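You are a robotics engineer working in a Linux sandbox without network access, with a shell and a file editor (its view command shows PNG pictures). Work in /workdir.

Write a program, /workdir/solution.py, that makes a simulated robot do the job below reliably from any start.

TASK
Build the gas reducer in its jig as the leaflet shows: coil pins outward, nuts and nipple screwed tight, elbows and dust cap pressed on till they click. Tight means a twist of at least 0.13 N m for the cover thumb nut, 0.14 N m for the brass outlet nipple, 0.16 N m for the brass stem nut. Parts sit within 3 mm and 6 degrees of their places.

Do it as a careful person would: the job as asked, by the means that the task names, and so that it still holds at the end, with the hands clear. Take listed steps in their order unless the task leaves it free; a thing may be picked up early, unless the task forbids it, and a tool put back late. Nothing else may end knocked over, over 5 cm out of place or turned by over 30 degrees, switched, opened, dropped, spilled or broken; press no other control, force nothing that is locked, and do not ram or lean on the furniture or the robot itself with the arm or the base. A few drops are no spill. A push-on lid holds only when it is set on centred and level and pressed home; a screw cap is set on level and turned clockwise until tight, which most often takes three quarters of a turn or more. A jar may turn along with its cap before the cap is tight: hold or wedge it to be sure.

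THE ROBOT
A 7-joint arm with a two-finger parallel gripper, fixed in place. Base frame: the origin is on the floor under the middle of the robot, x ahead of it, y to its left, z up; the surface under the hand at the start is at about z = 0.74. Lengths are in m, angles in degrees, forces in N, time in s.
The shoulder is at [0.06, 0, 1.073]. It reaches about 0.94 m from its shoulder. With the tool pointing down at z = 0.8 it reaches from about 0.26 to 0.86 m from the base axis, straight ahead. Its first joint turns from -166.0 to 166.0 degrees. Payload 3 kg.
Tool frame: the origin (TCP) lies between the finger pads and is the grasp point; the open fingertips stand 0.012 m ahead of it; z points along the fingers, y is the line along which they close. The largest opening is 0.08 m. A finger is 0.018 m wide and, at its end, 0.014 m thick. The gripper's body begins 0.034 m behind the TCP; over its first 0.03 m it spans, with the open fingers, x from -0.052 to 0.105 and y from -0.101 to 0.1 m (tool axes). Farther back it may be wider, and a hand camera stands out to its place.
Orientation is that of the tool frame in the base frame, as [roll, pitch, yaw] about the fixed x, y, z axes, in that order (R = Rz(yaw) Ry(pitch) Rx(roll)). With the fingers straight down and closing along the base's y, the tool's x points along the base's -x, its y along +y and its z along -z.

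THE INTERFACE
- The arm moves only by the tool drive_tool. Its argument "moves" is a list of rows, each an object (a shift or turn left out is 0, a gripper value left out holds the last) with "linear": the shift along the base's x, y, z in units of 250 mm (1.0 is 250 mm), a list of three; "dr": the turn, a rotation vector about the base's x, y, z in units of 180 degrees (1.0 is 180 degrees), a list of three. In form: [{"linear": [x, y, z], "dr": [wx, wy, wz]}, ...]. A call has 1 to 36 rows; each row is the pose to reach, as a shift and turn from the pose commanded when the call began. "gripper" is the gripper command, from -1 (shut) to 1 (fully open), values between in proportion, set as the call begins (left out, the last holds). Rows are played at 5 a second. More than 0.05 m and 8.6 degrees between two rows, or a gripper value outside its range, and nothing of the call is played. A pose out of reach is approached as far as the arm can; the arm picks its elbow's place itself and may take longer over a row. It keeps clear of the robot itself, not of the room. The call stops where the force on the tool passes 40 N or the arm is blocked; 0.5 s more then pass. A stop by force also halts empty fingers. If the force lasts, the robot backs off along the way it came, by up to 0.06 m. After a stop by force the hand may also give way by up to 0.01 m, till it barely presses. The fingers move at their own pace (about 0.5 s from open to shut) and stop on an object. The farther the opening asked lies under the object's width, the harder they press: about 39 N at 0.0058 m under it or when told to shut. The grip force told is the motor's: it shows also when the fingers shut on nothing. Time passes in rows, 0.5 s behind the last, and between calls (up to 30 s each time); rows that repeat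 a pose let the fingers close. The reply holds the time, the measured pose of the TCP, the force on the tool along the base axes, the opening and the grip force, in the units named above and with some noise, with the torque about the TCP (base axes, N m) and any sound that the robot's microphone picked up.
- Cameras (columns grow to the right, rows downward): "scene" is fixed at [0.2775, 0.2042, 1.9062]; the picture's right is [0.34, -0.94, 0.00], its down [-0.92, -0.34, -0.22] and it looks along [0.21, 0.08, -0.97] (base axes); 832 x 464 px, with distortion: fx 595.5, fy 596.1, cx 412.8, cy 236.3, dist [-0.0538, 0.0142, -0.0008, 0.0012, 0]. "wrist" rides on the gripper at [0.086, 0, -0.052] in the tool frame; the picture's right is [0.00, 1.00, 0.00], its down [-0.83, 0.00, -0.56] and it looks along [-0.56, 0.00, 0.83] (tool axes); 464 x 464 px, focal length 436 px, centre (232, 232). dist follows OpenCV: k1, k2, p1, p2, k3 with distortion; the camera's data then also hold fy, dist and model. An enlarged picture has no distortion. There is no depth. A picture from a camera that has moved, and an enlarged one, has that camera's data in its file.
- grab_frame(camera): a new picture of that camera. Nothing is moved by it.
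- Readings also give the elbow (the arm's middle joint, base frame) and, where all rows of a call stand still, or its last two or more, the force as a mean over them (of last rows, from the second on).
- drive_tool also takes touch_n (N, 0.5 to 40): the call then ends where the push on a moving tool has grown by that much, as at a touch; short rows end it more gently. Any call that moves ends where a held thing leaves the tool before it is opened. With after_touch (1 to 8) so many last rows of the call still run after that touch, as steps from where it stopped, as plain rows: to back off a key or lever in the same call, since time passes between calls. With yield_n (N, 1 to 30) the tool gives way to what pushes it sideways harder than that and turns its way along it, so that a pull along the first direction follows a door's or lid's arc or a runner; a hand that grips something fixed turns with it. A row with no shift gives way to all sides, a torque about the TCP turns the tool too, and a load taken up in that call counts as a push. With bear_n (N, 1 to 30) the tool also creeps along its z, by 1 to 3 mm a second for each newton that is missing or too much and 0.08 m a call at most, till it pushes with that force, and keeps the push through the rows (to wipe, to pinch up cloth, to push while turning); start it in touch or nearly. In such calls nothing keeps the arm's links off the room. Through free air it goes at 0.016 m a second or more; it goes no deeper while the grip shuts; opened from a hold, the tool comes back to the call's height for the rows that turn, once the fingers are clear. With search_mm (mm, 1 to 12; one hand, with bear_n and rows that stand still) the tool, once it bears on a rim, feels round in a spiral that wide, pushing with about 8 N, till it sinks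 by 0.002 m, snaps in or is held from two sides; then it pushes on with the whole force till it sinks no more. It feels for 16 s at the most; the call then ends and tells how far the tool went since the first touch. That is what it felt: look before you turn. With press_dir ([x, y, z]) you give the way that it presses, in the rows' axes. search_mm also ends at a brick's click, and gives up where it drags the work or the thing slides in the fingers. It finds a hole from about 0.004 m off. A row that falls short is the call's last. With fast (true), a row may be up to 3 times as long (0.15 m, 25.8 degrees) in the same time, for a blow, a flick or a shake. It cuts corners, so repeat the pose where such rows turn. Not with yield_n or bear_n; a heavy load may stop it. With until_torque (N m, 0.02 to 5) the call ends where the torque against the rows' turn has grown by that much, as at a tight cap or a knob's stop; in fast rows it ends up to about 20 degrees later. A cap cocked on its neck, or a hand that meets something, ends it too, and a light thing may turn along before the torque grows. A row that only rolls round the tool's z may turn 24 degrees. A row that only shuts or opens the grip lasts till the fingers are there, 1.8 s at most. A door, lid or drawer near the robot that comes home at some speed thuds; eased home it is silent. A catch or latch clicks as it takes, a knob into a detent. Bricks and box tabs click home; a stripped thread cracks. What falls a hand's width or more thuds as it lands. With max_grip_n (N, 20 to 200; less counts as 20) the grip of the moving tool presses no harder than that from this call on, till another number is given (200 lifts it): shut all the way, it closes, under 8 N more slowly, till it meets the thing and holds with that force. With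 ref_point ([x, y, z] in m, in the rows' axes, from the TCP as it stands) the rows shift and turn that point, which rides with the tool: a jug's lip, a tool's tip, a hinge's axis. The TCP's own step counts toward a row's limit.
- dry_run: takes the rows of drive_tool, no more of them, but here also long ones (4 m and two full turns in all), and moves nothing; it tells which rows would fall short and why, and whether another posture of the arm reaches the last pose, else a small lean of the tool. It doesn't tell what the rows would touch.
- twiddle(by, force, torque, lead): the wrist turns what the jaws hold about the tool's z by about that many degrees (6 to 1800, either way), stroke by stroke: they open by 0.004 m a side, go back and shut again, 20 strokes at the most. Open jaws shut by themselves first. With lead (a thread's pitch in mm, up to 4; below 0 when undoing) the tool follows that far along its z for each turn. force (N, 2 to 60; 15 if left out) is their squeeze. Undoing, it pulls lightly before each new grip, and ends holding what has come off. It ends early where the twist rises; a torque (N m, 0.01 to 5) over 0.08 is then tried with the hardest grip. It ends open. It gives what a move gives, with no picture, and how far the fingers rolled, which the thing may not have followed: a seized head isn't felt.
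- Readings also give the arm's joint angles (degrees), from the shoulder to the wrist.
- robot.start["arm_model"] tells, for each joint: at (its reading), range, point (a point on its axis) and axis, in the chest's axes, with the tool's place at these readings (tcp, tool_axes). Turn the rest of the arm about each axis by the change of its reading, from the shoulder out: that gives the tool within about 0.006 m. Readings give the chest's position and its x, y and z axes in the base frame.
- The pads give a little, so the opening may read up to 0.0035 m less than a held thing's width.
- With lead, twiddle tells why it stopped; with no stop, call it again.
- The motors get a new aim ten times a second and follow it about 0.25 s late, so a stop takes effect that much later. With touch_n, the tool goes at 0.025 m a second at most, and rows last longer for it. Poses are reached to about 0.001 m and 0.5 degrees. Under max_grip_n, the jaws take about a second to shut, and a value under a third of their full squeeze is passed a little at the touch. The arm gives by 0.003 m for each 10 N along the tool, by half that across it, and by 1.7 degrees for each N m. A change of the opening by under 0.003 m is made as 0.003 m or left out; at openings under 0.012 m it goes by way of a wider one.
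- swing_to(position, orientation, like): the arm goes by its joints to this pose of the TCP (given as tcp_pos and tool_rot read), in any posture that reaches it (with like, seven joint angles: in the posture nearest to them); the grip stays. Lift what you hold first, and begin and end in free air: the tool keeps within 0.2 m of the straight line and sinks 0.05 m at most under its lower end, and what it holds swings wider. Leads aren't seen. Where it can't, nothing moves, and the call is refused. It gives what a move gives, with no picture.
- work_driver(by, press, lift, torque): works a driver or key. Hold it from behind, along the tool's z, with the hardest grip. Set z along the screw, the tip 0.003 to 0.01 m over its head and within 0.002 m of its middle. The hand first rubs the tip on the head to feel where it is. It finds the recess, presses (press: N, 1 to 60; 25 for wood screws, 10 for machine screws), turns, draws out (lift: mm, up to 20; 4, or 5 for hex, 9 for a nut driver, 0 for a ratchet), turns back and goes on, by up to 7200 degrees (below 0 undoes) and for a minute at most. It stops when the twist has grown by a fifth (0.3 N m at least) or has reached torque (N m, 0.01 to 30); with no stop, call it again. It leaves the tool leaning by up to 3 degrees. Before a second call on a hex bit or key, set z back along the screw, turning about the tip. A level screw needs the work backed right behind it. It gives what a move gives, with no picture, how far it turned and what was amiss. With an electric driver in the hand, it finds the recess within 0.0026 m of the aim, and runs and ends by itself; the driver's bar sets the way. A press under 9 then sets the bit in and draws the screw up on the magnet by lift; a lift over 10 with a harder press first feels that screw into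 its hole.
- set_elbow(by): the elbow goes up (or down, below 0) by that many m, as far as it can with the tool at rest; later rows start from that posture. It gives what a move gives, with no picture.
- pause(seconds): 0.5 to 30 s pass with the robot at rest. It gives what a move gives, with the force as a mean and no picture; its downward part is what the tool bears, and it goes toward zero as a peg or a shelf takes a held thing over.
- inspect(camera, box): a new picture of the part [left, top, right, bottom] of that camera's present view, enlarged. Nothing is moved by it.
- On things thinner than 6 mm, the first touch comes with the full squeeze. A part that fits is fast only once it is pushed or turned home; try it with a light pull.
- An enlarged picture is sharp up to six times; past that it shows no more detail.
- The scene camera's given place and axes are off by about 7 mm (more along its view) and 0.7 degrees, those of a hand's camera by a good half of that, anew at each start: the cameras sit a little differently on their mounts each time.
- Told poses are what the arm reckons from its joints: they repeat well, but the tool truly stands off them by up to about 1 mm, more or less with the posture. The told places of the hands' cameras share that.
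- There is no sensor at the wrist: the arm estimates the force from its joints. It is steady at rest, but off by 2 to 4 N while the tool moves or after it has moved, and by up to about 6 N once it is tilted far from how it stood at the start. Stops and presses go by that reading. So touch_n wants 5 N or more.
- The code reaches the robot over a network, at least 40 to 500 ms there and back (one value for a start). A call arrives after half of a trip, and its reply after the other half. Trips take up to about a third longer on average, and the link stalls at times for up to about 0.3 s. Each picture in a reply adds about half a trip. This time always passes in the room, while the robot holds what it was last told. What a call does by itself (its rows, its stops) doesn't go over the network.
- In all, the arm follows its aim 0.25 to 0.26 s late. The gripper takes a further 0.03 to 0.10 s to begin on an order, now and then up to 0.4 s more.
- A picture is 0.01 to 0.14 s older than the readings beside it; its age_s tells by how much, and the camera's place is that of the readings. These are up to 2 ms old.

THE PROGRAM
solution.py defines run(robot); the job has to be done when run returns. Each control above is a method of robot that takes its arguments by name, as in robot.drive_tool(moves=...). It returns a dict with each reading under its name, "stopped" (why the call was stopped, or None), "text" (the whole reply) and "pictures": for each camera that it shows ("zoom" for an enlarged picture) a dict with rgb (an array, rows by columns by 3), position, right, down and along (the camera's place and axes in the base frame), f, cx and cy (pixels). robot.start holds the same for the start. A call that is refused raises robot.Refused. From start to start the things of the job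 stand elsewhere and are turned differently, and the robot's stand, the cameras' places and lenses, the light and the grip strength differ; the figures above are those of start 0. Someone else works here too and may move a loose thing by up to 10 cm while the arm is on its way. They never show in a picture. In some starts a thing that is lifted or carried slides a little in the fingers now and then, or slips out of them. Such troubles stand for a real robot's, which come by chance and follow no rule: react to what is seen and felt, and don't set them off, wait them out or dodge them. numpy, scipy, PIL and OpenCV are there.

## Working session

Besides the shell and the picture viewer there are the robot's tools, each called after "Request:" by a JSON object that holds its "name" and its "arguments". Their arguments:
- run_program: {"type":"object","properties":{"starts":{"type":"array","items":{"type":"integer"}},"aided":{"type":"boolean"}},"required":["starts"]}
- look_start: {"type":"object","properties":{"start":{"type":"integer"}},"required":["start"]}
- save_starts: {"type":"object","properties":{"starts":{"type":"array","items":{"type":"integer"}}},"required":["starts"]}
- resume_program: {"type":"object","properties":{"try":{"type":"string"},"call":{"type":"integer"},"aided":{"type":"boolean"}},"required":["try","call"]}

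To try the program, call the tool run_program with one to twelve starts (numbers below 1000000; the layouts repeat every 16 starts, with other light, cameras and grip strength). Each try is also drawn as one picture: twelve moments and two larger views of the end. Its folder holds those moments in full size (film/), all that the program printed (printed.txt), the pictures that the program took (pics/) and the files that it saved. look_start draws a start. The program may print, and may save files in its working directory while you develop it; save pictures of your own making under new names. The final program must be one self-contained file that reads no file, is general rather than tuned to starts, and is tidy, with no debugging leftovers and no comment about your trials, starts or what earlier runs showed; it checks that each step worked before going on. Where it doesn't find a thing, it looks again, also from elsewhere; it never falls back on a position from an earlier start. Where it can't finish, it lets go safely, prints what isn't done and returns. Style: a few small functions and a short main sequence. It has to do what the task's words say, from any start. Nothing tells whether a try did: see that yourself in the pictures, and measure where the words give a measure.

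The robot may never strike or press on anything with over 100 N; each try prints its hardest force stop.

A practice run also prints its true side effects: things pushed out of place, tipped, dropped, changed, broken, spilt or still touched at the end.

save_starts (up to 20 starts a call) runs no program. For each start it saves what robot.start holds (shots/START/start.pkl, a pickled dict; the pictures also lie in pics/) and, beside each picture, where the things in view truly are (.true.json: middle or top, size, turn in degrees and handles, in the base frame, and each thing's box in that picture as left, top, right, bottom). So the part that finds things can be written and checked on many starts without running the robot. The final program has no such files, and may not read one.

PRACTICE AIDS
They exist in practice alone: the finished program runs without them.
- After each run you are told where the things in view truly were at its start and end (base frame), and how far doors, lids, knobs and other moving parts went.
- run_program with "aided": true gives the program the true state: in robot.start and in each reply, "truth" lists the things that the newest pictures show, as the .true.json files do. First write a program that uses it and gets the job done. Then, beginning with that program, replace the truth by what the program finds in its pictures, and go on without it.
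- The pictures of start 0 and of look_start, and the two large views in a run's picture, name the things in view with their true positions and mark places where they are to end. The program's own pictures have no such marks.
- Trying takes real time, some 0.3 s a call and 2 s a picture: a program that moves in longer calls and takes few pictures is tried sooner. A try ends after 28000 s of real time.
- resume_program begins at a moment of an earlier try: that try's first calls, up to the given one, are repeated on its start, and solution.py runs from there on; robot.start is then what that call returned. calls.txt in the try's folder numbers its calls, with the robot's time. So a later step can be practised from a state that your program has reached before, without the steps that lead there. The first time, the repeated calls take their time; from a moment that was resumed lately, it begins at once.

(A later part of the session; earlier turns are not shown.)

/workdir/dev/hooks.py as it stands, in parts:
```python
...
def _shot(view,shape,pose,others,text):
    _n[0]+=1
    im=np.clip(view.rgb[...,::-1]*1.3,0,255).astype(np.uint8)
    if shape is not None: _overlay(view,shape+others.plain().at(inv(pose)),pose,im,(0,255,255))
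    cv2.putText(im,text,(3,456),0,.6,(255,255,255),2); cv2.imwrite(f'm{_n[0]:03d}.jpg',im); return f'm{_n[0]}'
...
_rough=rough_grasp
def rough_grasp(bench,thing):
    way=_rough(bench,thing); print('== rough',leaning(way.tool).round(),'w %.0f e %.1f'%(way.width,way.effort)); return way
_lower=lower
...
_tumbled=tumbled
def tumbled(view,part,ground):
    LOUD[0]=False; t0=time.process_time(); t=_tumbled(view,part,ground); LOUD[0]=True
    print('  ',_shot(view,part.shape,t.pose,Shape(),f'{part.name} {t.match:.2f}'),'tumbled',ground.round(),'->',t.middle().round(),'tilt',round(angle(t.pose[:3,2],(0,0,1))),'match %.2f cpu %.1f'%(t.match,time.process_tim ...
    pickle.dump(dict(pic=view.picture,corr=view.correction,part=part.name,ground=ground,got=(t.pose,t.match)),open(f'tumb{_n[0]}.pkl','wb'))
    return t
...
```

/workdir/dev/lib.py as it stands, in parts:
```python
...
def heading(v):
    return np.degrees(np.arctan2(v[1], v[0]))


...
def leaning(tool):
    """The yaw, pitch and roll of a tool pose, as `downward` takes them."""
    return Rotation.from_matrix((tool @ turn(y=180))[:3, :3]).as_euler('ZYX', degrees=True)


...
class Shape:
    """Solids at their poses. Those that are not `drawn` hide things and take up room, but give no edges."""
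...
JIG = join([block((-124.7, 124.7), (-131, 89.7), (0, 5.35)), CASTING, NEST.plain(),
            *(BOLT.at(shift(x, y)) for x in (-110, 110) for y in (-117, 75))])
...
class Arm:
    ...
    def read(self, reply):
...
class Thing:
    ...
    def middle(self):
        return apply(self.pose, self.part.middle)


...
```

```bash
cd /workdir && cat src/g_seeing.py
```

```text
# ---------------------------------------------------------------- finding things

CELL = 4
CHART = (600, 600)
SPOTS = [polar(radius, bearing) for radius, step in ((390, 32), (690, 21)) for bearing in range(-130, 140, step)]
OTHER_SPOTS = [polar(radius, bearing) for radius, step in ((300, 30), (540, 20), (840, 16)) for bearing in range(-120, 130, step)]


def chart_cells(points):
    """Where points lie on a chart, which is a coarse map of the bench."""
    return tuple(np.moveaxis(np.clip((points[..., :2] + 1200) // CELL, 0, 599).astype(int), -1, 0))


def chart_point(cell):
    return np.append((np.array(cell) + 0.5) * CELL - 1200, 0)


def overview(point):
    """A tool pose, high over everything, from which the camera looks down on a point of the bench."""
    out, radii = (point - SHOULDER)[:2], (250, 390, 660, 890)
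    place = polar(np.interp(norm(out), radii, (330, 420, 580, 640)), heading(out), 1060)
    return shift(*place) @ downward(heading(out), np.interp(norm(out), radii, (35, 30, 15, 5)))


def patches(mask, least):
    """The connected patches of a mask that have at least so many pixels, the largest first."""
    _, labels, stats, _ = cv2.connectedComponentsWithStats(mask.astype(np.uint8))
    return [labels == i for i in np.argsort(-stats[:, 4]) if i and stats[i, 4] >= least]


def best_rectangle(bare, length, width, open_side=False):
    """The pose of the rectangle on a chart that is least bare inside and most bare around; its +y side may be open."""
    found, (x, y) = [], (np.indices((131, 131)) - 65) * CELL
    for yaw in range(0, 360 if open_side else 180, 2):
        u, v, _ = np.moveaxis(apply(turn(z=-yaw), np.stack([x, y, 0 * x], -1)), -1, 0)
        beyond = np.maximum(abs(u) - length / 2, abs(v) - width / 2)
        inside, rim = (beyond < 0) & (beyond > -25), (beyond >= 0) & (beyond < 12) & ((v < 0) | (not open_side))
        score = cv2.filter2D(np.float32(bare), -1, rim / rim.sum() - inside / inside.sum())
        found.append((score.max(), yaw, chart_point(np.unravel_index(score.argmax(), CHART))))
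    _, yaw, middle = max(found, key=lambda triple: triple[0])
    return shift(*middle) @ turn(z=yaw)


def overlay(view, patch, thing, reach):
    """Slides a thing level to where it best fills a patch of the picture; returns how well, and the thing there."""
    scale = view.scale(thing.middle())
    mask = view.cover(apply(thing.pose, thing.part.shape.skin(round(min(0.9 / scale, 1.2), 1) + 0.1)))
    padded = np.pad(np.float32(patch), span := int(reach * scale) + 1)
    inside, around = (cv2.matchTemplate(padded, np.float32(m), cv2.TM_CCORR) for m in (mask, grown(mask, 5 * scale) & ~mask))
    score = inside / (mask.sum() + around + 1)
    step = np.array(cv2.minMaxLoc(score)[3]) - span
    moved = view.on_level(view.project(thing.middle()) + step, thing.middle()[2]) - thing.middle()
    return float(score.max()), Thing(thing.part, shift(*moved) @ thing.pose)


def coloured(tints, colour, least=-9.0):
    """Which of these tints a part of this colour may show; they must have at least so much of its depth."""
    off, way = tints - GREY, np.subtract(colour, GREY)
    depth = np.clip(off @ way / (way @ way + 1e-9), 0.6, 2.2)
    return (norm(off - depth[..., None] * way, axis=-1) < 0.17 + 0.15 * norm(way)) & (off @ way >= least * way @ way)


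def guesses(view, patch, green, level):
    """Things that would make about this patch in the picture, each with how well it fills it, the best first."""
    pixel, radius = cv2.minEnclosingCircle(np.float32(view.grid[patch]))
    radius /= view.scale(view.on_level(pixel, level))
    found = []
    for part in PARTS:
        possible = coloured(view.tint[patch] - green, part.colour).mean() > 0.25 and part.radius > 0.45 * radius
        for rest in part.rests if possible else ():
            if norm(apply(rest, part.points)[:, :2], axis=1).max() > 1.8 * radius:
                continue
            at = view.on_level(pixel, level + apply(rest, part.middle)[2])
            period = part.period if abs(rest[2, 2]) > 0.99 else 360
            for sector in range(0, period, 90):
                yaws = range(sector, min(period, sector + 90), 6 if part.radius > 25 else 15)
                things = [Thing(part, shift(*at[:2], level) @ turn(z=yaw) @ rest) for yaw in yaws]
                found.append(max((overlay(view, patch, thing, 0.6 * radius) for thing in things), key=lambda pair: pair[0]))
    return sorted(found, key=lambda pair: -pair[0])


def settle(view, thing, reach, others):
    """Fits a thing that rests within reach of its pose to the picture; returns it with the share of edges that match."""
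    part, centre = thing.part, shift(*thing.middle())
    poses = [centre @ turn(z=a) @ inv(centre) @ thing.pose for a in (0, -3, 3, -6, 6)] + part.lookalikes(thing.pose)
    fits = [measure(view, part.shape, pose, shift(*apply(pose, part.middle)), (1, 1, 0.02, 0.01, 0.01, 4), others)
            for pose in scan(view.coarser(160), part.shape, poses, part.middle, reach, others)[:2]]
    return Thing(part, *max(fits, key=lambda pair: pair[1], default=(thing.pose, 0.0)))


def propped(view, thing, others):
    """A thing that matches poorly as it is may lean on something; returns the better of the two fits."""
    part, centre, points = thing.part, shift(*thing.middle()), thing.points()
    tips = [centre @ turn(*way) @ inv(centre) for way in ring(13, 0, 8)]
    poses = [raised(tip, points[:, 2].min() - apply(tip, points)[:, 2].min()) @ thing.pose for tip in tips]
    fits = [measure(view, part.shape, pose, shift(*apply(pose, part.middle)), (1, 1, 0.7, 5, 5, 5), others)
            for pose in scan(view.coarser(160), part.shape, poses, part.middle, 6, others)[:3]]
    return Thing(part, *max(fits + [(thing.pose, thing.match)], key=lambda pair: pair[1] + 0.1 * (pair[0] is thing.pose)))


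def refit(view, thing, others):
    """Fits a thing that should be at its pose to the picture; another pose near by has to match clearly better."""
    part, frame = thing.part, view.facing(thing.middle())
    poses = [frame @ shift(z=deeper) @ turn(x=tipped) @ inv(frame) @ thing.pose for deeper in (0, -4, 4, -8, 8) for tipped in (0, -8, 8)]
    poses += part.lookalikes(thing.pose) if part.period < 360 else []
    starts = scan(view.coarser(200), part.shape, poses, part.middle, 10, others, frame[:3, 2])
    fits = [measure(view, part.shape, thing.pose, frame, (1, 1, 0.05, 1, 1, 1), others)]
    fits += [measure(view, part.shape, pose, frame, (1, 1, 1, 3, 2, 2), others) for pose in starts[:2]]
    return Thing(part, *max(fits, key=lambda pair: pair[1] + 0.07 * (pair is fits[0])))


def tumbled(view, part, ground, green):
    """Fits a part that lies any way round on or over a point to the picture: tries many poses and varies the best."""
    def worth(pixels, match):
        """A match counts for more the more pixels of the part's colour lie within its outline."""
        hull = cv2.fillConvexPoly(np.zeros(own.shape, np.uint8), cv2.convexHull(np.int32(np.round(pixels))), 1)
        return match ** 1.5 * (hull & own).sum()

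    def best(poses, reach):
        return scan(small, part.shape, poses, part.middle, reach, worth=worth)

    def varied(pose, by):
        spin = turn(z=DICE.choice([0, 0, 180, DICE.uniform(0, 360)]))
        pose = pose @ shift(*part.middle) @ turn(*DICE.normal(0, by, 3)) @ spin @ shift(*-part.middle)
        return shift(*DICE.normal(0, by) * view.facing(ground)[:3, 2]) @ pose

    small, ways = view.coarser(112), [np.eye(4)] + part.lying
    own = coloured(small.tint - green, part.colour, 0.6)
    stencil = View({**small.picture, 'rgb': np.dstack([100 + 10 * own] * 3)})
    small.edginess = (small.edginess * grown(own, 1) + stencil.edginess) / 2
    turns = [turn(*DICE.normal(0, DICE.choice([10, 30, 60]), 2)) @ turn(z=yaw) @ ways[DICE.integers(len(ways))]
             for yaw in DICE.uniform(0, 360, 1500)]
    turns = [way for way in turns if way[2, 2] > min(0, min(rest[2, 2] for rest in ways) - 0.5)]
    middles = [view.on_level(view.project(ground), ground[2] + z) for z in DICE.uniform(-15, 25 + part.radius / 2, len(turns))]
    poses = best([shift(*middle) @ way @ shift(*-part.middle) for middle, way in zip(middles, turns)], 0.7 * part.radius + 4)[:16]
    for by in (8, 5, 3):
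        poses = [kept for pose in poses for kept in best([pose] + [varied(pose, by) for _ in range(15)], 5)[:1]]
    things = [Thing(part, *measure(view, part.shape, pose, view.facing(apply(pose, part.middle)), (2, 2, 12, 10, 10, 10)))
              for pose in best(poses, 1)[:8]]
    things = [thing for thing in things if own[small.cover(thing.points())].sum() > 0.4 * small.cover(thing.points()).sum()]
    return max(things, key=lambda thing: worth(small.project(thing.points()), thing.match), default=Thing(part, np.eye(4), 0.0))


def in_depth(thing, own, other):
    """One picture leaves open how far away a thing is; this fits it to that one and to another from the side."""
    part, sight = thing.part, own.facing(thing.middle())[:3, 2]
    poses = [shift(*deeper * sight) @ pose for deeper in range(-30, 31, 2) for pose in [thing.pose] + part.lookalikes(thing.pose)]
    centre = (scan(other.coarser(160), part.shape, poses, part.middle, 1) + [thing.pose])[0] @ shift(*part.middle)
    x, match = fit([(v, part.shape, lambda x, v=v: inv(v.pose) @ centre @ nudge(x) @ shift(*-part.middle)) for v in (own, other)],
                   (2, 2, 2, 6, 6, 6))
    return Thing(part, centre @ nudge(x) @ shift(*-part.middle), match)


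def changes(view, before, region, size):
    """Pixels in a region around which a picture has edges that an earlier one from the same place has not."""
    fresh = (view.edginess - [cv2.dilate(layer, np.ones((5, 5))) for layer in before.edginess]).max(0)
    score = cv2.GaussianBlur(np.float32((fresh > 0.4) & region), (0, 0), 0.8 * size) * size
    for _ in range(3):
        _, most, _, pixel = cv2.minMaxLoc(score)
        if most > 0.2:
            yield pixel
        cv2.circle(score, pixel, int(2 * size), 0, -1)


class Bench:
    """What is known about the bench: its top, the fixtures, the parts, and other things that are in the way."""

    def __init__(self, arm):
        self.arm, self.level, self.green = arm, 740.0, np.array([-0.25, -0.16])
        self.bare, self.clutter = np.zeros(CHART, bool), np.ones(CHART, bool)
        self.fixtures, self.portraits, self.things = {}, {}, []

    def top(self):
        """The chart of the whole top: the hull of what was seen bare."""
        chart, cells = np.zeros(CHART, np.uint8), cv2.findNonZero(np.uint8(grown(grown(self.bare, -3), 3)))
        return (chart if cells is None else cv2.fillConvexPoly(chart, cv2.convexHull(cells), 1)) > 0

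    def shapes(self, without=None):
        return join([shape.at(pose) for shape, pose in self.fixtures.items()]
                    + [thing.shape() for thing in self.things if thing is not without])

    def hiding(self, without=None):
        return self.shapes(without) + fingers(self.arm.gap).at(self.arm.pose)

    def relief(self, without=None):
        ground = np.kron(np.float32(self.level + 40 * (self.clutter & grown(self.top(), -1))), np.ones((CELL, CELL), np.float32))
        return Relief(self.level, ground).plus(self.shapes(without).skin(1.2))

    def look_from(self, tool):
        """Brings the open hand to this pose, or as near over it as is safe."""
        relief = self.relief()
        self.arm.go(*route(self.arm, lifted(tool, hand_points(80), relief, 10), relief), gap=80)

    def busy(self, view):
        """The pixels that do not have the top's colour."""
        return norm(view.tint - self.green, axis=2) > 0.15

    def strange(self, view):
        """The pixels on the top that show something other than the top itself and the known things."""
        ground = view.on_level(view.grid, self.level)
        scale = view.scale(view.on_level(view.centre, self.level))
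        known = view.cover(self.shapes().skin(1.2), 2.5 * scale + 1) | view.cover(LEAFLET.at(self.fixtures[LEAFLET]).skin(1.2), 10 * scale)
        return self.busy(view) & grown(self.top(), -2)[chart_cells(ground)] & ~known

    def chart(self, view):
        greenish = view.tint[(view.tint < (-0.1, -0.02)).all(2)]
        if len(greenish) > 30000:
            self.green = np.median(greenish, axis=0)
        self.bare[chart_cells(view.on_level(view.grid[grown(~self.busy(view), -2)], self.level))] = True
        return view

    def sweep(self, spots):
        """Goes over those spots that lie on or near the top, always to the nearest, and yields a picture of each."""
        spots = [(spot, overview(spot)) for spot in spots]
        while True:
            near = grown(self.top(), 20)
            choice = [i for i, (spot, _) in enumerate(spots) if near[chart_cells(spot)] or not near.any()]
            if not choice:
                return
            self.look_from(spots.pop(min(choice, key=lambda i: norm((spots[i][1] - self.arm.pose)[:3, 3])))[1])
            yield self.chart(self.arm.view())

    def locate(self, shape, outline, turns, views):
        """The pose of a fixture whose base plate has about this outline on the chart."""
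        plate = shape.solids[0][0]
        middle = (plate.low + plate.high) / 2
        view = min(views, key=lambda v: norm(v.project(raised(outline, self.level)[:3, 3]) - v.centre))
        poses = [raised(outline, self.level) @ turn(z=a + b) @ shift(*-middle[:2]) for a in turns for b in (-3, 0, 3)]
        pose = scan(view, shape, poses, middle, 15)[0]
        return measure(view, shape, pose, pose, (2, 2, 0.05, 0.01, 0.01, 2))

    def view_jig(self, yaw, pitch):
        """A picture of the whole jig."""
        self.look_from(self.arm.aiming(apply(self.fixtures[JIG], (0, -20, 40)), yaw, pitch, 270))
        return self.arm.view()

    def calibrate(self):
        """Fits the jig's pose and the camera's true place on the hand to pictures of the jig from all sides."""
        arm, jig = self.arm, self.fixtures[JIG]
        views = [self.view_jig(azimuth(jig) + yaw, pitch) for yaw, pitch in ((0, 30), (-75, 0), (45, 0), (165, 0))]
        sights = [(v, JIG, lambda x, v=v: inv(v.told @ nudge(x[6:])) @ jig @ nudge(x)) for v in views]
        x, match = fit(sights, (5, 5, 5, 0.2, 0.2, 2, 3, 3, 4, 0.4, 0.4, 0.4), (5, 4, 3, 2, 1.4, 1, 0.6, 0.4, 0.3))
        if match < 0.3:
            raise Trouble('the jig does not look as it should')
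        self.fixtures[JIG], arm.correction = jig @ nudge(x), nudge(x[6:])
        self.level = self.fixtures[JIG][2, 3]

    def track(self, *riding):
        """Measures the casting anew, as it has some play in the jig, and returns the picture.

        The fitted things and these go along with it.
        """
        jig = self.fixtures[JIG]
        view = self.view_jig(azimuth(jig) + 30, 25)
        others = join(thing.shape() for thing in self.things) + fingers(80).at(self.arm.pose)
        pose, match = measure(view, CASTING, jig, jig, (1.6, 1.6, 0.02, 0.01, 0.01, 1), others.around(jig[:3, 3], 300))
        if match > 0.2:
            self.fixtures[JIG] = pose
            for thing in self.things:
                if thing.fitted or thing in riding:
                    thing.pose = pose @ inv(jig) @ thing.pose
        return view

    def recognise(self, centre, radius):
        """The part that lies about this point, from an enlarged picture; None if nothing there is one."""
        view = self.arm.view(centre, radius + 9)
        small, others = view.coarser(112), self.hiding().around(centre, radius + 150)
        strange = self.strange(small)
        patch = strange & (norm(small.grid - small.project(centre), axis=2) < (radius + 3) * small.scale(centre))
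        found = guesses(small, patch, self.green, self.level) if patch.sum() > 20 else []
        things = [settle(view, guess, 6, others) for fill, guess in found[:12] if fill > max(0.3, found[0][0] - 0.35)]
        for thing in things:
            thing.match *= overlay(small, strange, thing, 0)[0] ** 0.5
        best = max((thing for thing in things if thing.match > 0.1), key=lambda thing: thing.match, default=None)
        if best and best.match < 0.35 and others.around(best.middle(), best.part.radius + 3).solids:
            best = propped(view, best, others)
        if not best or best.match < 0.22:
            return None
        if best.part is GASKET and best.pose[2, 3] > self.level + 6:
            poses = [shift(*best.pose[:2, 3], self.level) @ turn(z=a) for a in range(0, 180, 3)]
            reach = 60 if GASKET_REST in self.fixtures else 8
            self.fixtures[GASKET_REST] = scan(small, GASKET_REST, poses, np.zeros(3), reach)[0]
        return best

    def take_stock(self, view):
        """Forgets the things that have gone from this picture, makes out the new ones, and charts what else is there."""
        open_view = ~view.cover(fingers(self.arm.gap).at(self.arm.pose).skin(0.3), 4)
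        whole, bare = grown(np.pad(open_view, 1), -4)[1:-1, 1:-1], open_view & ~grown(self.busy(view), 3)
        self.things = [thing for thing in self.things if thing.fitted or not
                       (bare & (mask := view.cover(thing.points()))).sum() > 0.4 * mask.sum() + 20]
        strange, tried = self.strange(view) & open_view, np.zeros_like(bare)
        while found := patches(grown(strange & ~tried, 1), 90):
            pixel, radius = cv2.minEnclosingCircle(np.float32(view.grid[found[0]]))
            centre, before = view.on_level(pixel, self.level + 8), (strange & found[0]).sum()
            radius /= view.scale(centre)
            if 6 < radius < 110 and whole[found[0]].all() and (thing := self.recognise(centre, radius)):
                self.things.append(thing)
                strange &= self.strange(view)
                if thing.part.radius > 60:
                    self.portraits[thing] = view
            if (strange & found[0]).sum() > 0.8 * before:
                tried |= found[0]
        cells = chart_cells(view.on_level(view.grid, self.level))
        for mask in [open_view] + patches(strange, 90):
            self.clutter[cells[0][mask], cells[1][mask]] = mask is not open_view

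    def inspect(self, thing):
        """Where a thing in the fingers or in a fixture is, measured against the fixtures that show beside it."""
        middle, reach = thing.middle(), thing.part.radius + 12
        view, others = self.arm.view(middle, reach), self.hiding(thing).around(middle, 200)
        fixed = (CASTING.at(self.fixtures[JIG]) + RACK.at(self.fixtures[RACK])).around(middle, reach + 10)
        drift, match = measure(view, fixed, np.eye(4), view.facing(middle), (1, 1, 0.05, 0.01, 0.01, 0.01), others + thing.shape())
        return refit(View(view.picture, inv(view.told) @ inv(drift) @ view.pose) if match > 0.25 else view, thing, others)

    def check_rack(self):
        """Measures the rack anew, as it is light and may have been shifted."""
        self.look_from(overview(self.fixtures[RACK][:3, 3]))
        self.portraits[RACK] = self.arm.view()
        pose, match = self.locate(RACK, raised(self.fixtures[RACK], -self.level), [0], [self.portraits[RACK]])
        if match > 0.3:
            self.fixtures[RACK] = pose

    def loose(self, part):
        return [thing for thing in self.things if thing.part is part and not thing.fitted]

    def second_look(self, thing, first):
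        """Fits a thing to the picture in which it was found and to a nearer one from the side."""
        arm, part, sight = self.arm, thing.part, first.facing(thing.middle())
        tools = [arm.aiming(thing.middle(), azimuth(sight) + yaw, pitch, 170 + part.radius)
                 for yaw in range(-60, 121, 30) for pitch in (0, 12, 24, 34)]
        self.look_from(min(tools, key=lambda tool: strain(tool) + abs(angle((tool @ arm.mount)[:3, 2], sight[:3, 2]) - 20)))
        second = arm.view(thing.middle(), part.radius + 15)
        anew = tumbled(second, part, thing.middle() - 12 * UP, self.green)
        return max(in_depth(thing, first, second), in_depth(anew, second, first), key=lambda thing: thing.match)

    def hiding_places(self, part):
        """Goes to where a fallen part may be, and yields each point: new things on old ones, odd things on the top."""
        relief = self.relief()
        hosts = {shape: shape.at(pose) for shape, pose in self.fixtures.items()}
        hosts |= {thing: thing.shape() for thing in self.things if not thing.fitted}
        for host, before in self.portraits.items():
            if host in hosts:
                self.look_from(before.told @ inv(self.arm.mount))
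                view, skin = self.arm.view(), hosts[host].skin(1.2)
                size = part.radius * view.scale(skin.mean(0))
                for pixel in changes(view, before, view.cover(skin, size + 3), size):
                    yield relief.under(view, pixel)
                if host is RACK and part in PEGS:
                    yield (self.fixtures[RACK] @ PEGS[part])[:3, 3]
        for point in self.doubtful()[:4]:
            self.look_from(overview(point))
            yield point + self.level * UP

    def plausible(self, thing):
        """Whether a thing matches well, is no known one, and neither floats nor lies inside something."""
        points = thing.points()
        return (thing.match > (0.45 if thing.part in PEGS else 0.28) and self.shapes().contains(points, -2).mean() < 0.35
                and points[:, 2].min() > self.level - 5 and self.relief().clearance(np.eye(4), points) < 6
                and all(norm(other.middle() - thing.middle()) > 10 for other in self.things if other.part is thing.part))

    def rummage(self, part):
        """Looks for a part that lies any way round, on a fixture or against something."""
        found = [(tumbled(zoom := self.arm.view(point, 1.5 * part.radius + 8), part, point, self.green), zoom)
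                 for point in self.hiding_places(part)]
        for thing, zoom in sorted(found, key=lambda pair: -pair[0].match)[:4]:
            if thing.match > 0.26 and self.plausible(thing := self.second_look(thing, zoom)):
                self.things.append(thing)
                self.look_from(overview(thing.middle()))
                return self.take_stock(self.arm.view())

    def doubtful(self):
        """The places in reach where there is something that has not been made out."""
        middles = [chart_point(np.argwhere(patch).mean(0)) for patch in patches(self.clutter & grown(self.top(), -2), 8)]
        return [point for point in middles if norm((point - SHOULDER)[:2]) < 920]

    def search(self, part, count=1, near=()):
        """Looks for parts of a kind till so many are known: at these places, on the fixtures, then all over the bench."""
        def look(spots):
            views = self.sweep(spots)
            while len(self.loose(part)) < count and (view := next(views, None)):
                self.take_stock(view)

        look(near)
        look(self.doubtful())
        if len(self.loose(part)) < count:
            self.rummage(part)
        for spots in (lambda: SPOTS, self.doubtful, lambda: OTHER_SPOTS, self.doubtful):
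            look(spots())
        return self.loose(part)

    def find_fixtures(self, views):
        """Finds the leaflet, the jig and the rack in these pictures, and learns how the camera sits."""
        def find_leaflet():
            self.fixtures[LEAFLET] = raised(best_rectangle(self.bare, 426, 100, True), self.level) @ shift(y=-52)

        find_leaflet()
        self.fixtures[JIG], _ = self.locate(JIG, best_rectangle(self.bare, 249, 221), (0, 90, 180, 270), views)
        self.calibrate()
        self.bare[:] = False
        views = [self.chart(View(view.picture, self.arm.correction)) for view in views]
        find_leaflet()
        bare = self.bare.copy()
        bare[chart_cells(JIG.at(self.fixtures[JIG]).skin(1.2))] = True
        self.fixtures[RACK], match = self.locate(RACK, best_rectangle(bare, 220, 110), (0, 180), views)
        if match < 0.3:
            raise Trouble('the rack does not look as it should')

    def survey(self):
        """Finds the fixtures and takes stock of the parts."""
        views = [self.chart(self.arm.view())]
        for spots in (SPOTS, OTHER_SPOTS, SPOTS):
            views = list(self.sweep(spots)) + views
            try:
                self.find_fixtures(views)
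                break
            except Trouble as trouble:
                print(f'Looking again, since {trouble}.')
        else:
            raise Trouble('the jig and the rack are not to be found')
        self.things += [Thing(part, self.fixtures[RACK] @ peg) for part, peg in PEGS.items()]
        for view in self.sweep(SPOTS):
            self.take_stock(view)
        self.check_rack()
        self.portraits[JIG] = self.track()
```

```bash
cd /workdir && cat src/a_geometry.py src/e_arm.py src/f_bench.py
```

```text
"""Builds the gas reducer in its jig, step by step as its leaflet shows.

Lengths are in mm and angles in degrees; a pose is a 4x4 matrix. Every part has a small solid model that is
fitted to the wrist camera's pictures: on the bench, in the fingers and in its final place.
"""
import contextlib
import functools
import heapq
import itertools
from dataclasses import dataclass, field

import cv2
import numpy as np
from scipy.spatial.transform import Rotation


class Trouble(Exception):
    """A step did not work out."""


# ---------------------------------------------------------------- poses

inv = np.linalg.inv
norm = np.linalg.norm
NOTHING = np.empty((0, 3))
UP = np.array([0.0, 0.0, 1.0])
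DICE = np.random.default_rng(0)


def shift(x=0.0, y=0.0, z=0.0):
    pose = np.eye(4)
    pose[:3, 3] = x, y, z
    return pose


def turn(x=0.0, y=0.0, z=0.0):
    """The pose of a rotation vector."""
    pose = np.eye(4)
    pose[:3, :3] = cv2.Rodrigues(np.radians([x, y, z]))[0]
    return pose


def nudge(six):
    return shift(*six[:3]) @ turn(*six[3:6])


def raised(pose, by):
    return shift(z=by) @ pose


def turn_of(pose):
    return Rotation.from_matrix(pose[:3, :3]).as_rotvec(degrees=True)


def apply(pose, points):
    return np.asarray(points) @ pose[:3, :3].T + pose[:3, 3]


def unit(v):
    return v / (norm(v, axis=-1, keepdims=True) + 1e-12)


def heading(v):
    return np.degrees(np.arctan2(v[1], v[0]))


def angle(a, b):
    return np.degrees(np.arccos(np.clip(unit(a) @ unit(b), -1, 1)))


def wrap(a, period=360):
    return (a + period / 2) % period - period / 2


def downward(yaw, pitch=0.0, roll=0.0):
    """A tool that points down; the camera looks the way of `yaw`, and a positive pitch raises it."""
    return turn(z=yaw) @ turn(y=pitch) @ turn(x=roll) @ turn(y=180)


def leaning(tool):
    """The yaw, pitch and roll of a tool pose, as `downward` takes them."""
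    return Rotation.from_matrix((tool @ turn(y=180))[:3, :3]).as_euler('ZYX', degrees=True)


# ---------------------------------------------------------------- the arm

SHOULDER = np.array([60.0, 0.0, 1073.0])
TWIST = -45
STEP = 8.4


def azimuth(pose):
    return heading(pose[:3, 3] - SHOULDER)


def twist(tool):
    """About where the wrist's last joint stands for this tool pose."""
    return azimuth(tool) - leaning(tool)[0]


def polar(radius, bearing, z=0.0):
    """A point given by its distance and direction from the arm's first axis."""
    return apply(shift(*SHOULDER[:2]) @ turn(z=bearing), (radius, 0, z))


def strain(tool):
    """How awkward a tool pose is for the arm with its elbow up: under 1 is easy, 10 or more out of the question."""
    tip, point = tool[:3, 3], tool[:3, 2]
    ahead = out = unit((tip - SHOULDER) * (1, 1, 0))
    for _ in range(4):
        wrist = tip - 207 * point - 88 * out - SHOULDER
        reach, ahead = norm(wrist), unit(wrist * (1, 1, 0))
        bend = np.arccos(np.clip((reach ** 2 + 392.8 ** 2 - 326.6 ** 2) / (2 * 392.8 * reach), -1, 1))
        slope = np.arcsin(wrist[2] / reach) - bend - np.radians(12.1)
        forearm = ahead * np.cos(slope) + (0, 0, np.sin(slope))
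        level = unit(np.cross(point, (-ahead[1], ahead[0], 0)))
        out = unit(forearm - (forearm @ point) * point)
        out *= np.sign(out @ level + 0.2)
    roll, flex = angle(out, level), angle(forearm, point) * np.sign(out @ forearm)
    spin = np.degrees(np.arctan2(out @ tool[:3, 1], -out @ tool[:3, 0]))
    shares = [(reach - 660) / 45, (300 - reach) / 90, -flex / 30, (flex - 100) / 50, (roll - 20) / 85,
              (35 - flex) * roll / 1200, (abs(wrap(spin - TWIST)) - 75) / 78]
    return 10 * sum(max(share, 0) ** 4 for share in shares)


class Arm:
    """The robot in this program's units. `pose` is the tool's measured pose and `aim` the commanded one."""

    def __init__(self, robot):
        self.robot, self.correction, self.clicks = robot, np.eye(4), 0
        self.read(robot.start)
        self.mount = inv(self.pose) @ self.view().told

    def read(self, reply):
        self.pose = shift(*1000 * np.array(reply['tcp_pos']))
        self.pose[:3, :3] = Rotation.from_euler('xyz', reply['tool_rot'], degrees=True).as_matrix()
        self.aim, self.gap, self.joints = self.pose, 1000 * reply['finger_gap'], reply['joint angles']
        self.holding = reply['gripper_force'] > 10 and self.gap > 3
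        self.clicks += 'snap' in reply['text']
        self.stopped = reply.get('stopped') or 'out of reach' * ('out of reach' in reply['text'])
        if 'left the tool' in self.stopped:
            raise Trouble('the part slipped out of the fingers')

    def rows(self, poses):
        return [{'linear': ((pose - self.aim)[:3, 3] / 250).tolist(), 'dr': (turn_of(pose @ inv(self.aim)) / 180).tolist()}
                for pose in poses]

    def drive(self, poses, gap=None, **options):
        """Plays poses as rows, in as many calls as it takes."""
        if gap is not None:
            options['gripper'] = float(np.clip(gap / 40 - 1, -1, 1))
        for start in range(0, len(poses), 20):
            some = poses[start:start + 20]
            self.read(self.robot.drive_tool(moves=self.rows(some), **options))
            if self.stopped:
                break
            off = self.pose @ inv(some[-1])
            if norm((self.pose - some[-1])[:3, 3]) < 3 and 'bear_n' not in options:
                self.aim = shift(*0.25 * (self.pose - some[-1])[:3, 3]) @ some[-1]
                self.aim[:3, :3] = turn(*0.25 * turn_of(off))[:3, :3] @ some[-1][:3, :3]

    def path(self, stops, stride=45):
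        """Poses a row apart from the aim through these stops, around the robot; the wrist turns as its joint allows."""
        def numbers(pose):
            return np.array([norm((pose[:3, 3] - SHOULDER)[:2]), azimuth(pose), pose[2, 3], *leaning(pose)])

        poses, a = [], numbers(self.aim)
        wrist = self.joints[6] + wrap(twist(self.aim) - self.joints[6])
        for stop in stops:
            step = numbers(stop) - a
            step[3] = wrap(step[3])
            if abs(step[3]) > 10 and abs(over := wrist + step[1] - step[3] - TWIST) > 180:
                step[3] += 360 * np.sign(over)
            length = norm([step[0], np.radians(step[1]) * (a[0] + max(step[0], 0)), step[2]])
            count = int(max(length / stride, np.abs(step[3:]).sum() / STEP)) + 1
            poses += [shift(*polar(*p[:3])) @ downward(*p[3:]) for p in np.linspace(a, a + step, count + 1)[1:]]
            wrist, a = wrist + step[1] - step[3], a + step
        return poses

    def go(self, *stops, rest=2, gap=None):
        poses = self.path(stops)
        self.drive(poses + poses[-1:] * rest, gap)
        if self.stopped:
            raise Trouble(f'the arm was stopped: {self.stopped}')

    def feel(self, goal):
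        """Goes to the goal or till something is touched; returns how far it stayed short."""
        self.drive(self.path([goal], 2.5), touch_n=8)
        return norm((self.pose - goal)[:3, 3])

    def grip(self, gap):
        self.drive([self.aim] * 2, gap)
        if self.stopped:
            self.drive([self.aim] * 2, gap)

    def reaches(self, stops):
        poses = self.path(stops)
        poses = poses[::-1][::len(poses) // 30 + 1][::-1]
        return 'every row is in reach' in self.robot.dry_run(moves=self.rows(poses))['text']

    def relax(self):
        """Brings the wrist back when it has flipped over, and the elbow up when it has drifted to the side."""
        if abs(self.joints[4]) > 100:
            self.drive(self.path([raised(self.aim, 150)]))
            bearing = float(azimuth(self.aim))
            self.read(self.robot.swing_to(position=(polar(420, bearing, 1060) / 1000).tolist(),
                                          orientation=[180, 0, wrap(bearing + 180)], like=[bearing, -20, 0, 140, 0, 50, 0]))
        elif max(abs(self.joints[2]), abs(self.joints[4])) > 30:
            self.read(self.robot.set_elbow(by=0.2))

    def aiming(self, point, yaw, pitch, distance):
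        """The tool pose from which the camera sees a point that far away, just over the fingers."""
        tool = downward(yaw, pitch)
        return shift(*point - apply(tool @ self.mount, (0, -0.093 * distance, distance))) @ tool

    def view(self, centre=None, radius=0.0):
        """A picture from the wrist camera, enlarged around a point if one is given."""
        if centre is None:
            return View(self.robot.grab_frame(camera='wrist')['pictures']['wrist'], self.correction)
        x, y, depth = apply(inv(self.pose @ self.mount @ self.correction), centre)
        half = np.clip(436 * radius / depth, 40, 232)
        u, v = np.clip(232 + 436 * np.array([x, y]) / depth, half, 464 - half)
        reply = self.robot.inspect(camera='wrist', box=[float(n) for n in (u - half, v - half, u + half, v + half)])
        return View(reply['pictures']['zoom'], self.correction)


# ---------------------------------------------------------------- what is where, and how the hand gets there

PITCHES = (0, 12, -12, 24, -24, 30, 36, -36, 44, 50)


@dataclass(eq=False)
class Thing:
    """One part at its pose."""
    part: Part
    pose: np.ndarray
    match: float = 1.0
    fitted: bool = False
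    held: np.ndarray = None

    def shape(self):
        return self.part.shape.at(self.pose)

    def points(self):
        return apply(self.pose, self.part.points)

    def middle(self):
        return apply(self.pose, self.part.middle)


class Relief:
    """The height of whatever stands on each square millimetre of the bench."""

    def __init__(self, level, heights):
        self.level, self.heights = level, heights

    @staticmethod
    def cells(points):
        return tuple(np.clip(np.round(points[:, :2]).astype(int) + 1200, 0, 2399).T)

    def plus(self, points):
        heights = self.heights.copy()
        for offset in ring(1.2, 0, 6):
            np.maximum.at(heights, self.cells(points + offset), points[:, 2].astype(np.float32))
        return Relief(self.level, heights)

    def clearance(self, pose, points):
        points = apply(pose, points)
        return float((points[:, 2] - self.heights[self.cells(points)]).min())

    def under(self, view, pixel):
        """The point that a pixel looks at."""
        points = np.array([view.on_level(pixel, z) for z in np.arange(self.level + 110, self.level - 2, -2)])
        return points[np.argmax(points[:, 2] <= self.heights[self.cells(points)])]


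@dataclass(order=True)
class Carry:
    """A way to move a thing: the tool's pose for taking it, its pose and width in the fingers, and where it goes."""
    effort: float
    tool: np.ndarray = field(compare=False)
    held: np.ndarray = field(compare=False)
    width: float = field(compare=False)
    target: np.ndarray = field(compare=False)
    unchecked: np.ndarray = field(compare=False, default=None)

    def end(self):
        return self.target @ inv(self.held)


def opening(width):
    return int(min(width + 7, 80))


def grasps(thing):
    """The ways to pinch a thing: (effort, tool, the variant of its pose, width, point between the pads)."""
    part = thing.part
    for pose, (rank, (width, point, line)), side in itertools.product(part.variants(thing.pose), enumerate(part.pinches), (1, -1)):
        line, point = side * pose[:3, :3] @ line, apply(pose, point)
        if abs(line[2]) < 0.14:
            level = shift(*point) @ downward(heading(line) - 90, 0, np.degrees(np.arcsin(line[2])))
            for pitch in PITCHES:
                yield 2 * rank + abs(pitch) / 10 + 10 * abs(line[2]), level @ turn(y=pitch) @ shift(z=-3), pose, width, point


def lifted(tool, hand, relief, margin=1):
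    """The tool's pose, raised as far as it takes for these points of the hand to be clear of everything."""
    return raised(tool, max(0, margin - relief.clearance(tool, hand)))


def on_pads(point):
    return abs(point[0]) < 8 and point[2] < 11.9


def carries(thing, targets, relief, lean):
    """The ways to bring a thing to one of the targets with the tool leaning at most so much there, the best first."""
    queue, here, targets = [], relief.plus(thing.points()), np.reshape(targets, (-1, 4, 4))
    margin = 1 if thing.part.height > 3 else -0.7
    for effort, tool, pose, width, point in grasps(thing):
        ends = targets @ inv(pose) @ tool
        leans = np.degrees(np.arccos(np.clip(-ends[:, 2, 2], -1, 1)))
        if not (leans < lean).any() or (more := strain(tool)) > 10:
            continue
        tool = lifted(tool, hand_points(opening(width)), here, margin)
        if on_pads(point := apply(inv(tool), point)):
            efforts = effort + more + leans / 10 + abs(wrap(heading(ends[:, :3, 1].T) - heading(tool[:3, 1]))) / 200
            queue += [Carry(efforts[i], tool, inv(tool) @ pose, width, targets[i], point) for i in np.flatnonzero(leans < lean)]
    heapq.heapify(queue)
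    while queue:
        way = heapq.heappop(queue)
        if way.unchecked is None:
            yield way
        elif (more := strain(way.end())) < 10:
            slip = inv(way.end()) @ lifted(way.end(), hand_points(opening(way.width), way.width), relief, margin)
            tool, point = way.tool @ slip, apply(inv(slip), way.unchecked)
            if on_pads(point) and here.clearance(tool, hand_points(opening(way.width))) > margin - 0.5:
                effort = way.effort + more + norm(point - (0, 0, 3)) / 4
                heapq.heappush(queue, Carry(effort, tool, inv(slip) @ way.held, way.width, way.target))


def route(arm, goal, relief, load=NOTHING):
    """Stops that lead to the goal: straight up, across, and straight down. A wrist that has to spin does so upright."""
    def upright(pose):
        out = (pose[:3, 3] - SHOULDER) * (1, 1, 0)
        return shift(*pose[:3, 3] - unit(out) * max(0, norm(out) - 750)) @ downward(leaning(pose)[0])

    spins = abs(wrap(twist(goal) - twist(arm.aim))) > 30
    stops = [arm.aim, upright(arm.aim), upright(goal), goal] if spins else [arm.aim, goal]
    points = np.vstack([hand_points(80)[::3], load])
    top = max(pose[2, 3] - min(relief.clearance(pose, points) - 25, apply(pose, points)[:, 2].min() - relief.level - 45)
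              for pose in arm.path(stops, 15))
    return [raised(stop, max(0, top - stop[2, 3])) for stop in stops] + [goal]
```

```bash
cd /workdir && python - <<'E'
p='dev/hooks.py'; s=open(p).read()
s=s.replace("""def tumbled(view,part,ground):
    LOUD[0]=False; t0=time.process_time(); t=_tumbled(view,part,ground); LOUD[0]=True""","""def tumbled(view,part,ground,green):
    LOUD[0]=False; t0=time.process_time(); t=_tumbled(view,part,ground,green); LOUD[0]=True""")
s=s.replace("_shot(view,part.shape,t.pose,Shape(),f'{part.name} {t.match:.2f}'),'tumbled'","_shot(view,part.shape if t.match else None,t.pose,Shape(),f'{part.name} {t.match:.2f}'),'tumbled'")
s=s.replace("part=part.name,ground=ground,got","part=part.name,ground=ground,green=green,got")
s=s.replace("""    way=_rough(bench,thing); print('== rough',leaning(way.tool).round(),'w %.0f e %.1f'%(way.width,way.effort)); return way""","""    t0=time.process_time(); way=_rough(bench,thing); print('== rough',*((leaning(way.tool).round(),'w %.0f e %.1f'%(way.width,way.effort)) if way else ('NONE',)),'cpu %.0f'%(time.process_time()-t0)); return way
_slide=slide_out
def slide_out(bench,thing):
    print('== slide',thing.part.name,thing.middle().round()); _slide(bench,thing); print('  slid to',bench.arm.pose[:3,3].round())
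_tighten=tighten
def tighten(bench,step):
    arm=bench.arm; a0=leaning(arm.pose)[0]; print('  tighten from yaw',round(a0,1),'jig',round(heading(bench.fixtures[JIG][:3,0]),1),'z',round(arm.pose[2,3]-bench.level,1)); _tighten(bench,step)
    print('  tightened yaw',round(leaning(arm.pose)[0],1),'torque',arm.robot.last['wrist_torque'],'grip',arm.robot.last['gripper_force'],'gap',round(arm.gap,1),arm.stopped)""")
open(p,'w').write(s)
E
cat dev/tumbtest.py | head -40; cat src/d_fitting.py; cat dev/names.py
```

```text
import sys,time; sys.path.insert(0,'/workdir/dev')
from tumbs import *
import lib
from multiprocessing import Pool
def one_(d):
    S=pickle.load(open('/'.join(d['file'].split('/')[:2])+'/survey.pkl','rb'))['state']
    v=View(d['pic'],d['corr']); part=next(p for p in PARTS if p.name==d['part']); t0=time.process_time()
    t=tumbled(v,part,d['ground'],S['green']); im=overlay(v,part.shape,inv(v.pose)@t.pose)
    return im,'%s %.2f (%.2f) t%.0f z%.0f %.0fs'%(d['tag'][3:],t.match,d['got'][1],angle(t.pose[:3,2],UP),t.middle()[2],time.process_time()-t0)
if __name__=='__main__':
    want=sys.argv[1].split()
    L=[d for d in cases() if d['file'].split('/')[1][9:]+'_'+d['tag'].split('_')[2] in want]
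    with Pool(2) as p: R=p.map(one_,L,1)
    sheet([r[0] for r in R],'/tmp/s.png',6,300,labels=[r[1] for r in R])


# ---------------------------------------------------------------- fitting shapes to pictures

def grown(mask, by):
    """A mask grown by so many pixels, or shrunk if the number is negative."""
    disc = cv2.getStructuringElement(cv2.MORPH_ELLIPSE, (2 * int(abs(by)) + 1,) * 2)
    return (cv2.dilate if by > 0 else cv2.erode)(mask.astype(np.uint8), disc) > 0


class View:
    """A picture with its camera. `told` is the camera's pose as reported, `pose` the corrected one."""

    def __init__(self, picture, correction=np.eye(4)):
        self.picture, self.correction, self.rgb, self.f = picture, correction, picture['rgb'], picture['f']
        self.centre = np.array([picture['cx'], picture['cy']]) - 0.5
        self.size = np.array(self.rgb.shape[1::-1])
        axes = np.stack([picture['right'], picture['down'], picture['along']], 1)
        self.told = shift(*1000 * np.array(picture['position']))
        self.told[:3, :3] = Rotation.from_matrix(axes).as_matrix()
        self.pose = self.told @ correction

    def scale(self, point):
        """Pixels to a millimetre at that point."""
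        return self.f / apply(inv(self.pose), point)[2]

    def coarser(self, size):
        lens = {key: self.picture[key] * size / self.size[0] for key in ('f', 'cx', 'cy')}
        rgb = cv2.resize(self.rgb, (size, size), interpolation=cv2.INTER_AREA)
        return View({**self.picture, **lens, 'rgb': rgb}, self.correction)

    @property
    def grid(self):
        return np.stack(np.meshgrid(*map(np.arange, self.size)), -1)

    def slopes(self):
        """How steeply the colour changes along the rows and the columns, in units of the grain."""
        smooth = cv2.GaussianBlur(np.log(self.rgb.astype(np.float32) + 12), (0, 0), 1.1)
        slopes = [cv2.Sobel(smooth, -1, 1 - k, k, scale=1 / 8) for k in (0, 1)]
        noise = max(0.004, 3 * float(np.median(norm(slopes[0], axis=2))))
        return [slope / noise for slope in slopes]

    def tint(self):
        """Red and blue against green at each pixel; shadows do not show in it."""
        log = np.log(cv2.GaussianBlur(self.rgb.astype(np.float32), (0, 0), 0.7) + 6)
        return log[..., ::2] - log[..., 1:2]

    def edginess(self):
        """For eight directions, how surely an edge runs across that direction at each pixel."""
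        contrast = np.array([self.contrast(self.grid, way[:2]) for way in ring(1, 0, 16)[:8]], np.float32)
        return contrast ** 2 / (contrast ** 2 + 6)

    def pixels(self, points):
        """Projects points that are given in the camera's axes."""
        return self.centre + self.f * points[..., :2] / np.maximum(points[..., 2:], 1)

    def project(self, points):
        return self.pixels(apply(inv(self.pose), points))

    def shows(self, pixels, border=3):
        return ((pixels > border) & (pixels < self.size - 1 - border)).all(-1)

    def cover(self, points, grow=0):
        """The mask of the pixels on which these surface points fall, grown by so many pixels."""
        mask, pixels = np.zeros(self.rgb.shape[:2], np.uint8), self.project(points)
        columns, rows = np.round(pixels[self.shows(pixels, -0.5)]).astype(int).T
        mask[rows, columns] = 1
        return grown(grown(mask, grow + 1), -1)

    def on_plane(self, pixels, point, normal):
        """The points that these pixels look at on the plane through a point."""
        flat = (np.asarray(pixels, float) - self.centre) / self.f
        rays = flat @ self.pose[:3, :2].T + self.pose[:3, 2]
        return self.pose[:3, 3] + rays * ((point - self.pose[:3, 3]) @ normal / (rays @ normal))[..., None]

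    def on_level(self, pixels, z):
        return self.on_plane(pixels, z * UP, UP)

    def facing(self, point):
        """A frame at a point, with its z along the line of sight and its x along the picture's rows."""
        frame, sight = shift(*point), unit(point - self.pose[:3, 3])
        across = unit(np.cross(self.pose[:3, 1], sight))
        frame[:3, :3] = np.stack([across, np.cross(sight, across), sight], 1)
        return frame

    def contrast(self, pixels, normals):
        """How steeply the colour changes at these pixels along these normals."""
        grid = pixels.astype(np.float32)
        dx, dy = (cv2.remap(s, grid[..., 0], grid[..., 1], cv2.INTER_LINEAR) for s in self.slopes)
        across = norm(dx * normals[..., :1] + dy * normals[..., 1:], axis=-1)
        aside = norm(dx * normals[..., 1:] - dy * normals[..., :1], axis=-1)
        return np.maximum(across - aside, 0)

    def outline(self, points, tangents):
        """Pixels and unit normals of edge points that are given in the camera's axes."""
        pixels = self.pixels(points)
        way = unit(self.pixels(points + 0.1 * tangents) - pixels)
        return pixels, way[..., ::-1] * (1, -1)

    def visible(self, shape, seen):
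        """The edge points and tangents of a shape that show when it has the pose `seen` in the camera's axes."""
        eye = inv(seen)[:3, 3]
        points, tangents = shape.edges(eye)
        keep = self.shows(self.pixels(apply(seen, points)))
        if keep.any():
            keep[keep] = ~shape.hides(points[keep], eye)
        return points[keep], tangents[keep]


def edge_marks(view, shape, seen, reach):
    """For each visible edge point: its pixel, its normal, and the picture's edges within reach along that."""
    points, tangents = view.visible(shape, seen)
    if len(points) < 8:
        return None
    pixels, normals = view.outline(apply(seen, points), tangents @ seen[:3, :3].T)
    scale = view.f / apply(seen, points)[:, 2].mean()
    span = int(np.ceil(max(3.0, reach * scale)))
    steps = np.arange(-span, span + 1)
    line = pixels[:, None] + steps[:, None] * normals[:, None]
    profile = sum(view.contrast(line + side * normals[:, None, ::-1] * (1, -1), normals[:, None])
                  for side in (-1.5, 0, 1.5)) / 3
    before, here, after = profile[:, :-2], profile[:, 1:-1], profile[:, 2:]
    peak = (here > before) & (here >= after) & (here > 0.7)
    offsets = steps[1:-1] + peak * 0.5 * (after - before) / np.maximum(2 * here - before - after, 1e-6)
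    return points, pixels, normals, offsets, peak * here ** 2 / (here ** 2 + 4), scale


def fit(sights, spread, widths=(1.0, 0.6, 0.35, 0.2, 0.12)):
    """Finds the numbers x that lay shapes on their pictures; returns them and the share of edges that match.

    A sight is (view, shape, seen), with seen(x) the shape's pose in the camera's axes. `spread` is how far each
    number is expected to lie from zero, and `widths` how far the edges may be off in each round.
    """
    x, prior = np.zeros(len(spread)), np.diag(1 / np.square(spread))
    for width in widths:
        terms = []
        for view, shape, seen in sights:
            marks = edge_marks(view, shape, seen(x), 2.5 * width)
            if marks:
                points, pixels, normals, offsets, weights, scale = marks
                moved = [view.pixels(apply(seen(x + d), points)) - pixels for d in 0.01 * np.eye(len(x))]
                slope = np.einsum('kni,ni->nk', moved, normals) / 0.01
                terms.append((slope, offsets, weights, max(0.7, width * scale)))
        if not terms:
            return x, 0.0
        step = np.zeros(len(x))
        for _ in range(8):
            matrix, vector, matched = prior.copy(), -prior @ x, []
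            for slope, offsets, weights, blur in terms:
                pull = weights * np.exp(-0.5 * ((offsets - (slope @ step)[:, None]) / blur) ** 2)
                matched.append(pull.max(1))
                pull /= (pull.sum(1, keepdims=True) + 0.15) * (2 * blur) ** 2
                matrix += slope.T @ (slope * pull.sum(1, keepdims=True))
                vector += slope.T @ (pull * offsets).sum(1)
            step = np.linalg.solve(matrix, vector)
        x = x + step
    return x, float(np.concatenate(matched).mean())


def slide(maps, layers, pixels, reach):
    """The mean of the maps under these pixels, for every shift of them within reach."""
    padded = np.pad(maps, ((0, 0), (reach, reach), (reach, reach)))
    windows = np.lib.stride_tricks.sliding_window_view(padded, (2 * reach + 1,) * 2, (1, 2))
    columns, rows = np.round(pixels).astype(int).T
    return windows[layers, rows, columns].mean(0)


def scan(view, shape, poses, middle, reach, others=Shape(), normal=UP, worth=None):
    """Slides a shape in a plane from each of these poses over the picture; returns where they match, the best first.

    Poses that look quite different are ranked by `worth`, a function of their outline's pixels and its match.
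    """
    found = []
    for pose in poses:
        seen, centre = inv(view.pose) @ pose, apply(pose, middle)
        points, tangents = view.visible(shape + others.plain().at(inv(pose)), seen)
        if len(points) > 20:
            pixels, normals = view.outline(apply(seen, points), tangents @ seen[:3, :3].T)
            once = np.unique(np.round(pixels) @ (1, 1000), return_index=True)[1] if worth else slice(None)
            span = int(reach * view.scale(centre)) + 1
            score = slide(view.edginess, np.round(heading(normals[once].T) / 22.5).astype(int) % 8, pixels[once], span)
            step = np.array(np.unravel_index(score.argmax(), score.shape))[::-1] - span
            moved = view.on_plane(view.project(centre) + step, centre, normal) - centre
            found.append((worth(pixels + step, score.max()) if worth else score.max(), shift(*moved) @ pose))
    return [pose for _, pose in sorted(found, key=lambda pair: -pair[0])]


def measure(view, shape, pose, frame, spread, others=Shape()):
    """Fits a shape near its pose; `spread` holds for shifts along and turns about the axes of the frame."""
    scene, camera = shape + others.plain().at(inv(pose)), inv(view.pose)
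    widths = [w for w in (2.5, 1.6, 1.0, 0.6, 0.35, 0.2, 0.12) if w <= max(spread[:3])]
    x, match = fit([(view, scene, lambda x: camera @ frame @ nudge(x) @ inv(frame) @ pose)], spread, widths)
    return frame @ nudge(x) @ inv(frame) @ pose, match
import ast,builtins,sys,re
src=open('/workdir/dev/lib.py').read(); t=ast.parse(src)
defined=set(dir(builtins)); attrs=set()
for n in ast.walk(t):
    if isinstance(n,(ast.FunctionDef,ast.ClassDef)): defined.add(n.name)
    elif isinstance(n,ast.Name) and isinstance(n.ctx,ast.Store): defined.add(n.id)
    elif isinstance(n,ast.arg): defined.add(n.arg)
    elif isinstance(n,ast.alias): defined.add((n.asname or n.name).split('.')[0])
    elif isinstance(n,ast.ExceptHandler) and n.name: defined.add(n.name)
    elif isinstance(n,ast.Attribute) and isinstance(n.ctx,ast.Store): defined.add(n.attr)
print('undefined',{n.id for n in ast.walk(t) if isinstance(n,ast.Name) and n.id not in defined})
print('attrs',{n.attr for n in ast.walk(t) if isinstance(n,ast.Attribute) and isinstance(n.value,ast.Name) and n.value.id in('bench','arm','self','thing','part','view','relief','way','step') and n.attr not in defined})
print('unused',[n.name for n in ast.walk(t) if isinstance(n,(ast.FunctionDef,ast.ClassDef)) and len(re.findall(r'\b'+n.name+r'\b',src))<2])
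print('lines',src.count('\n'),'long',sum(len(l)>130 for l in src.split('\n')))
```

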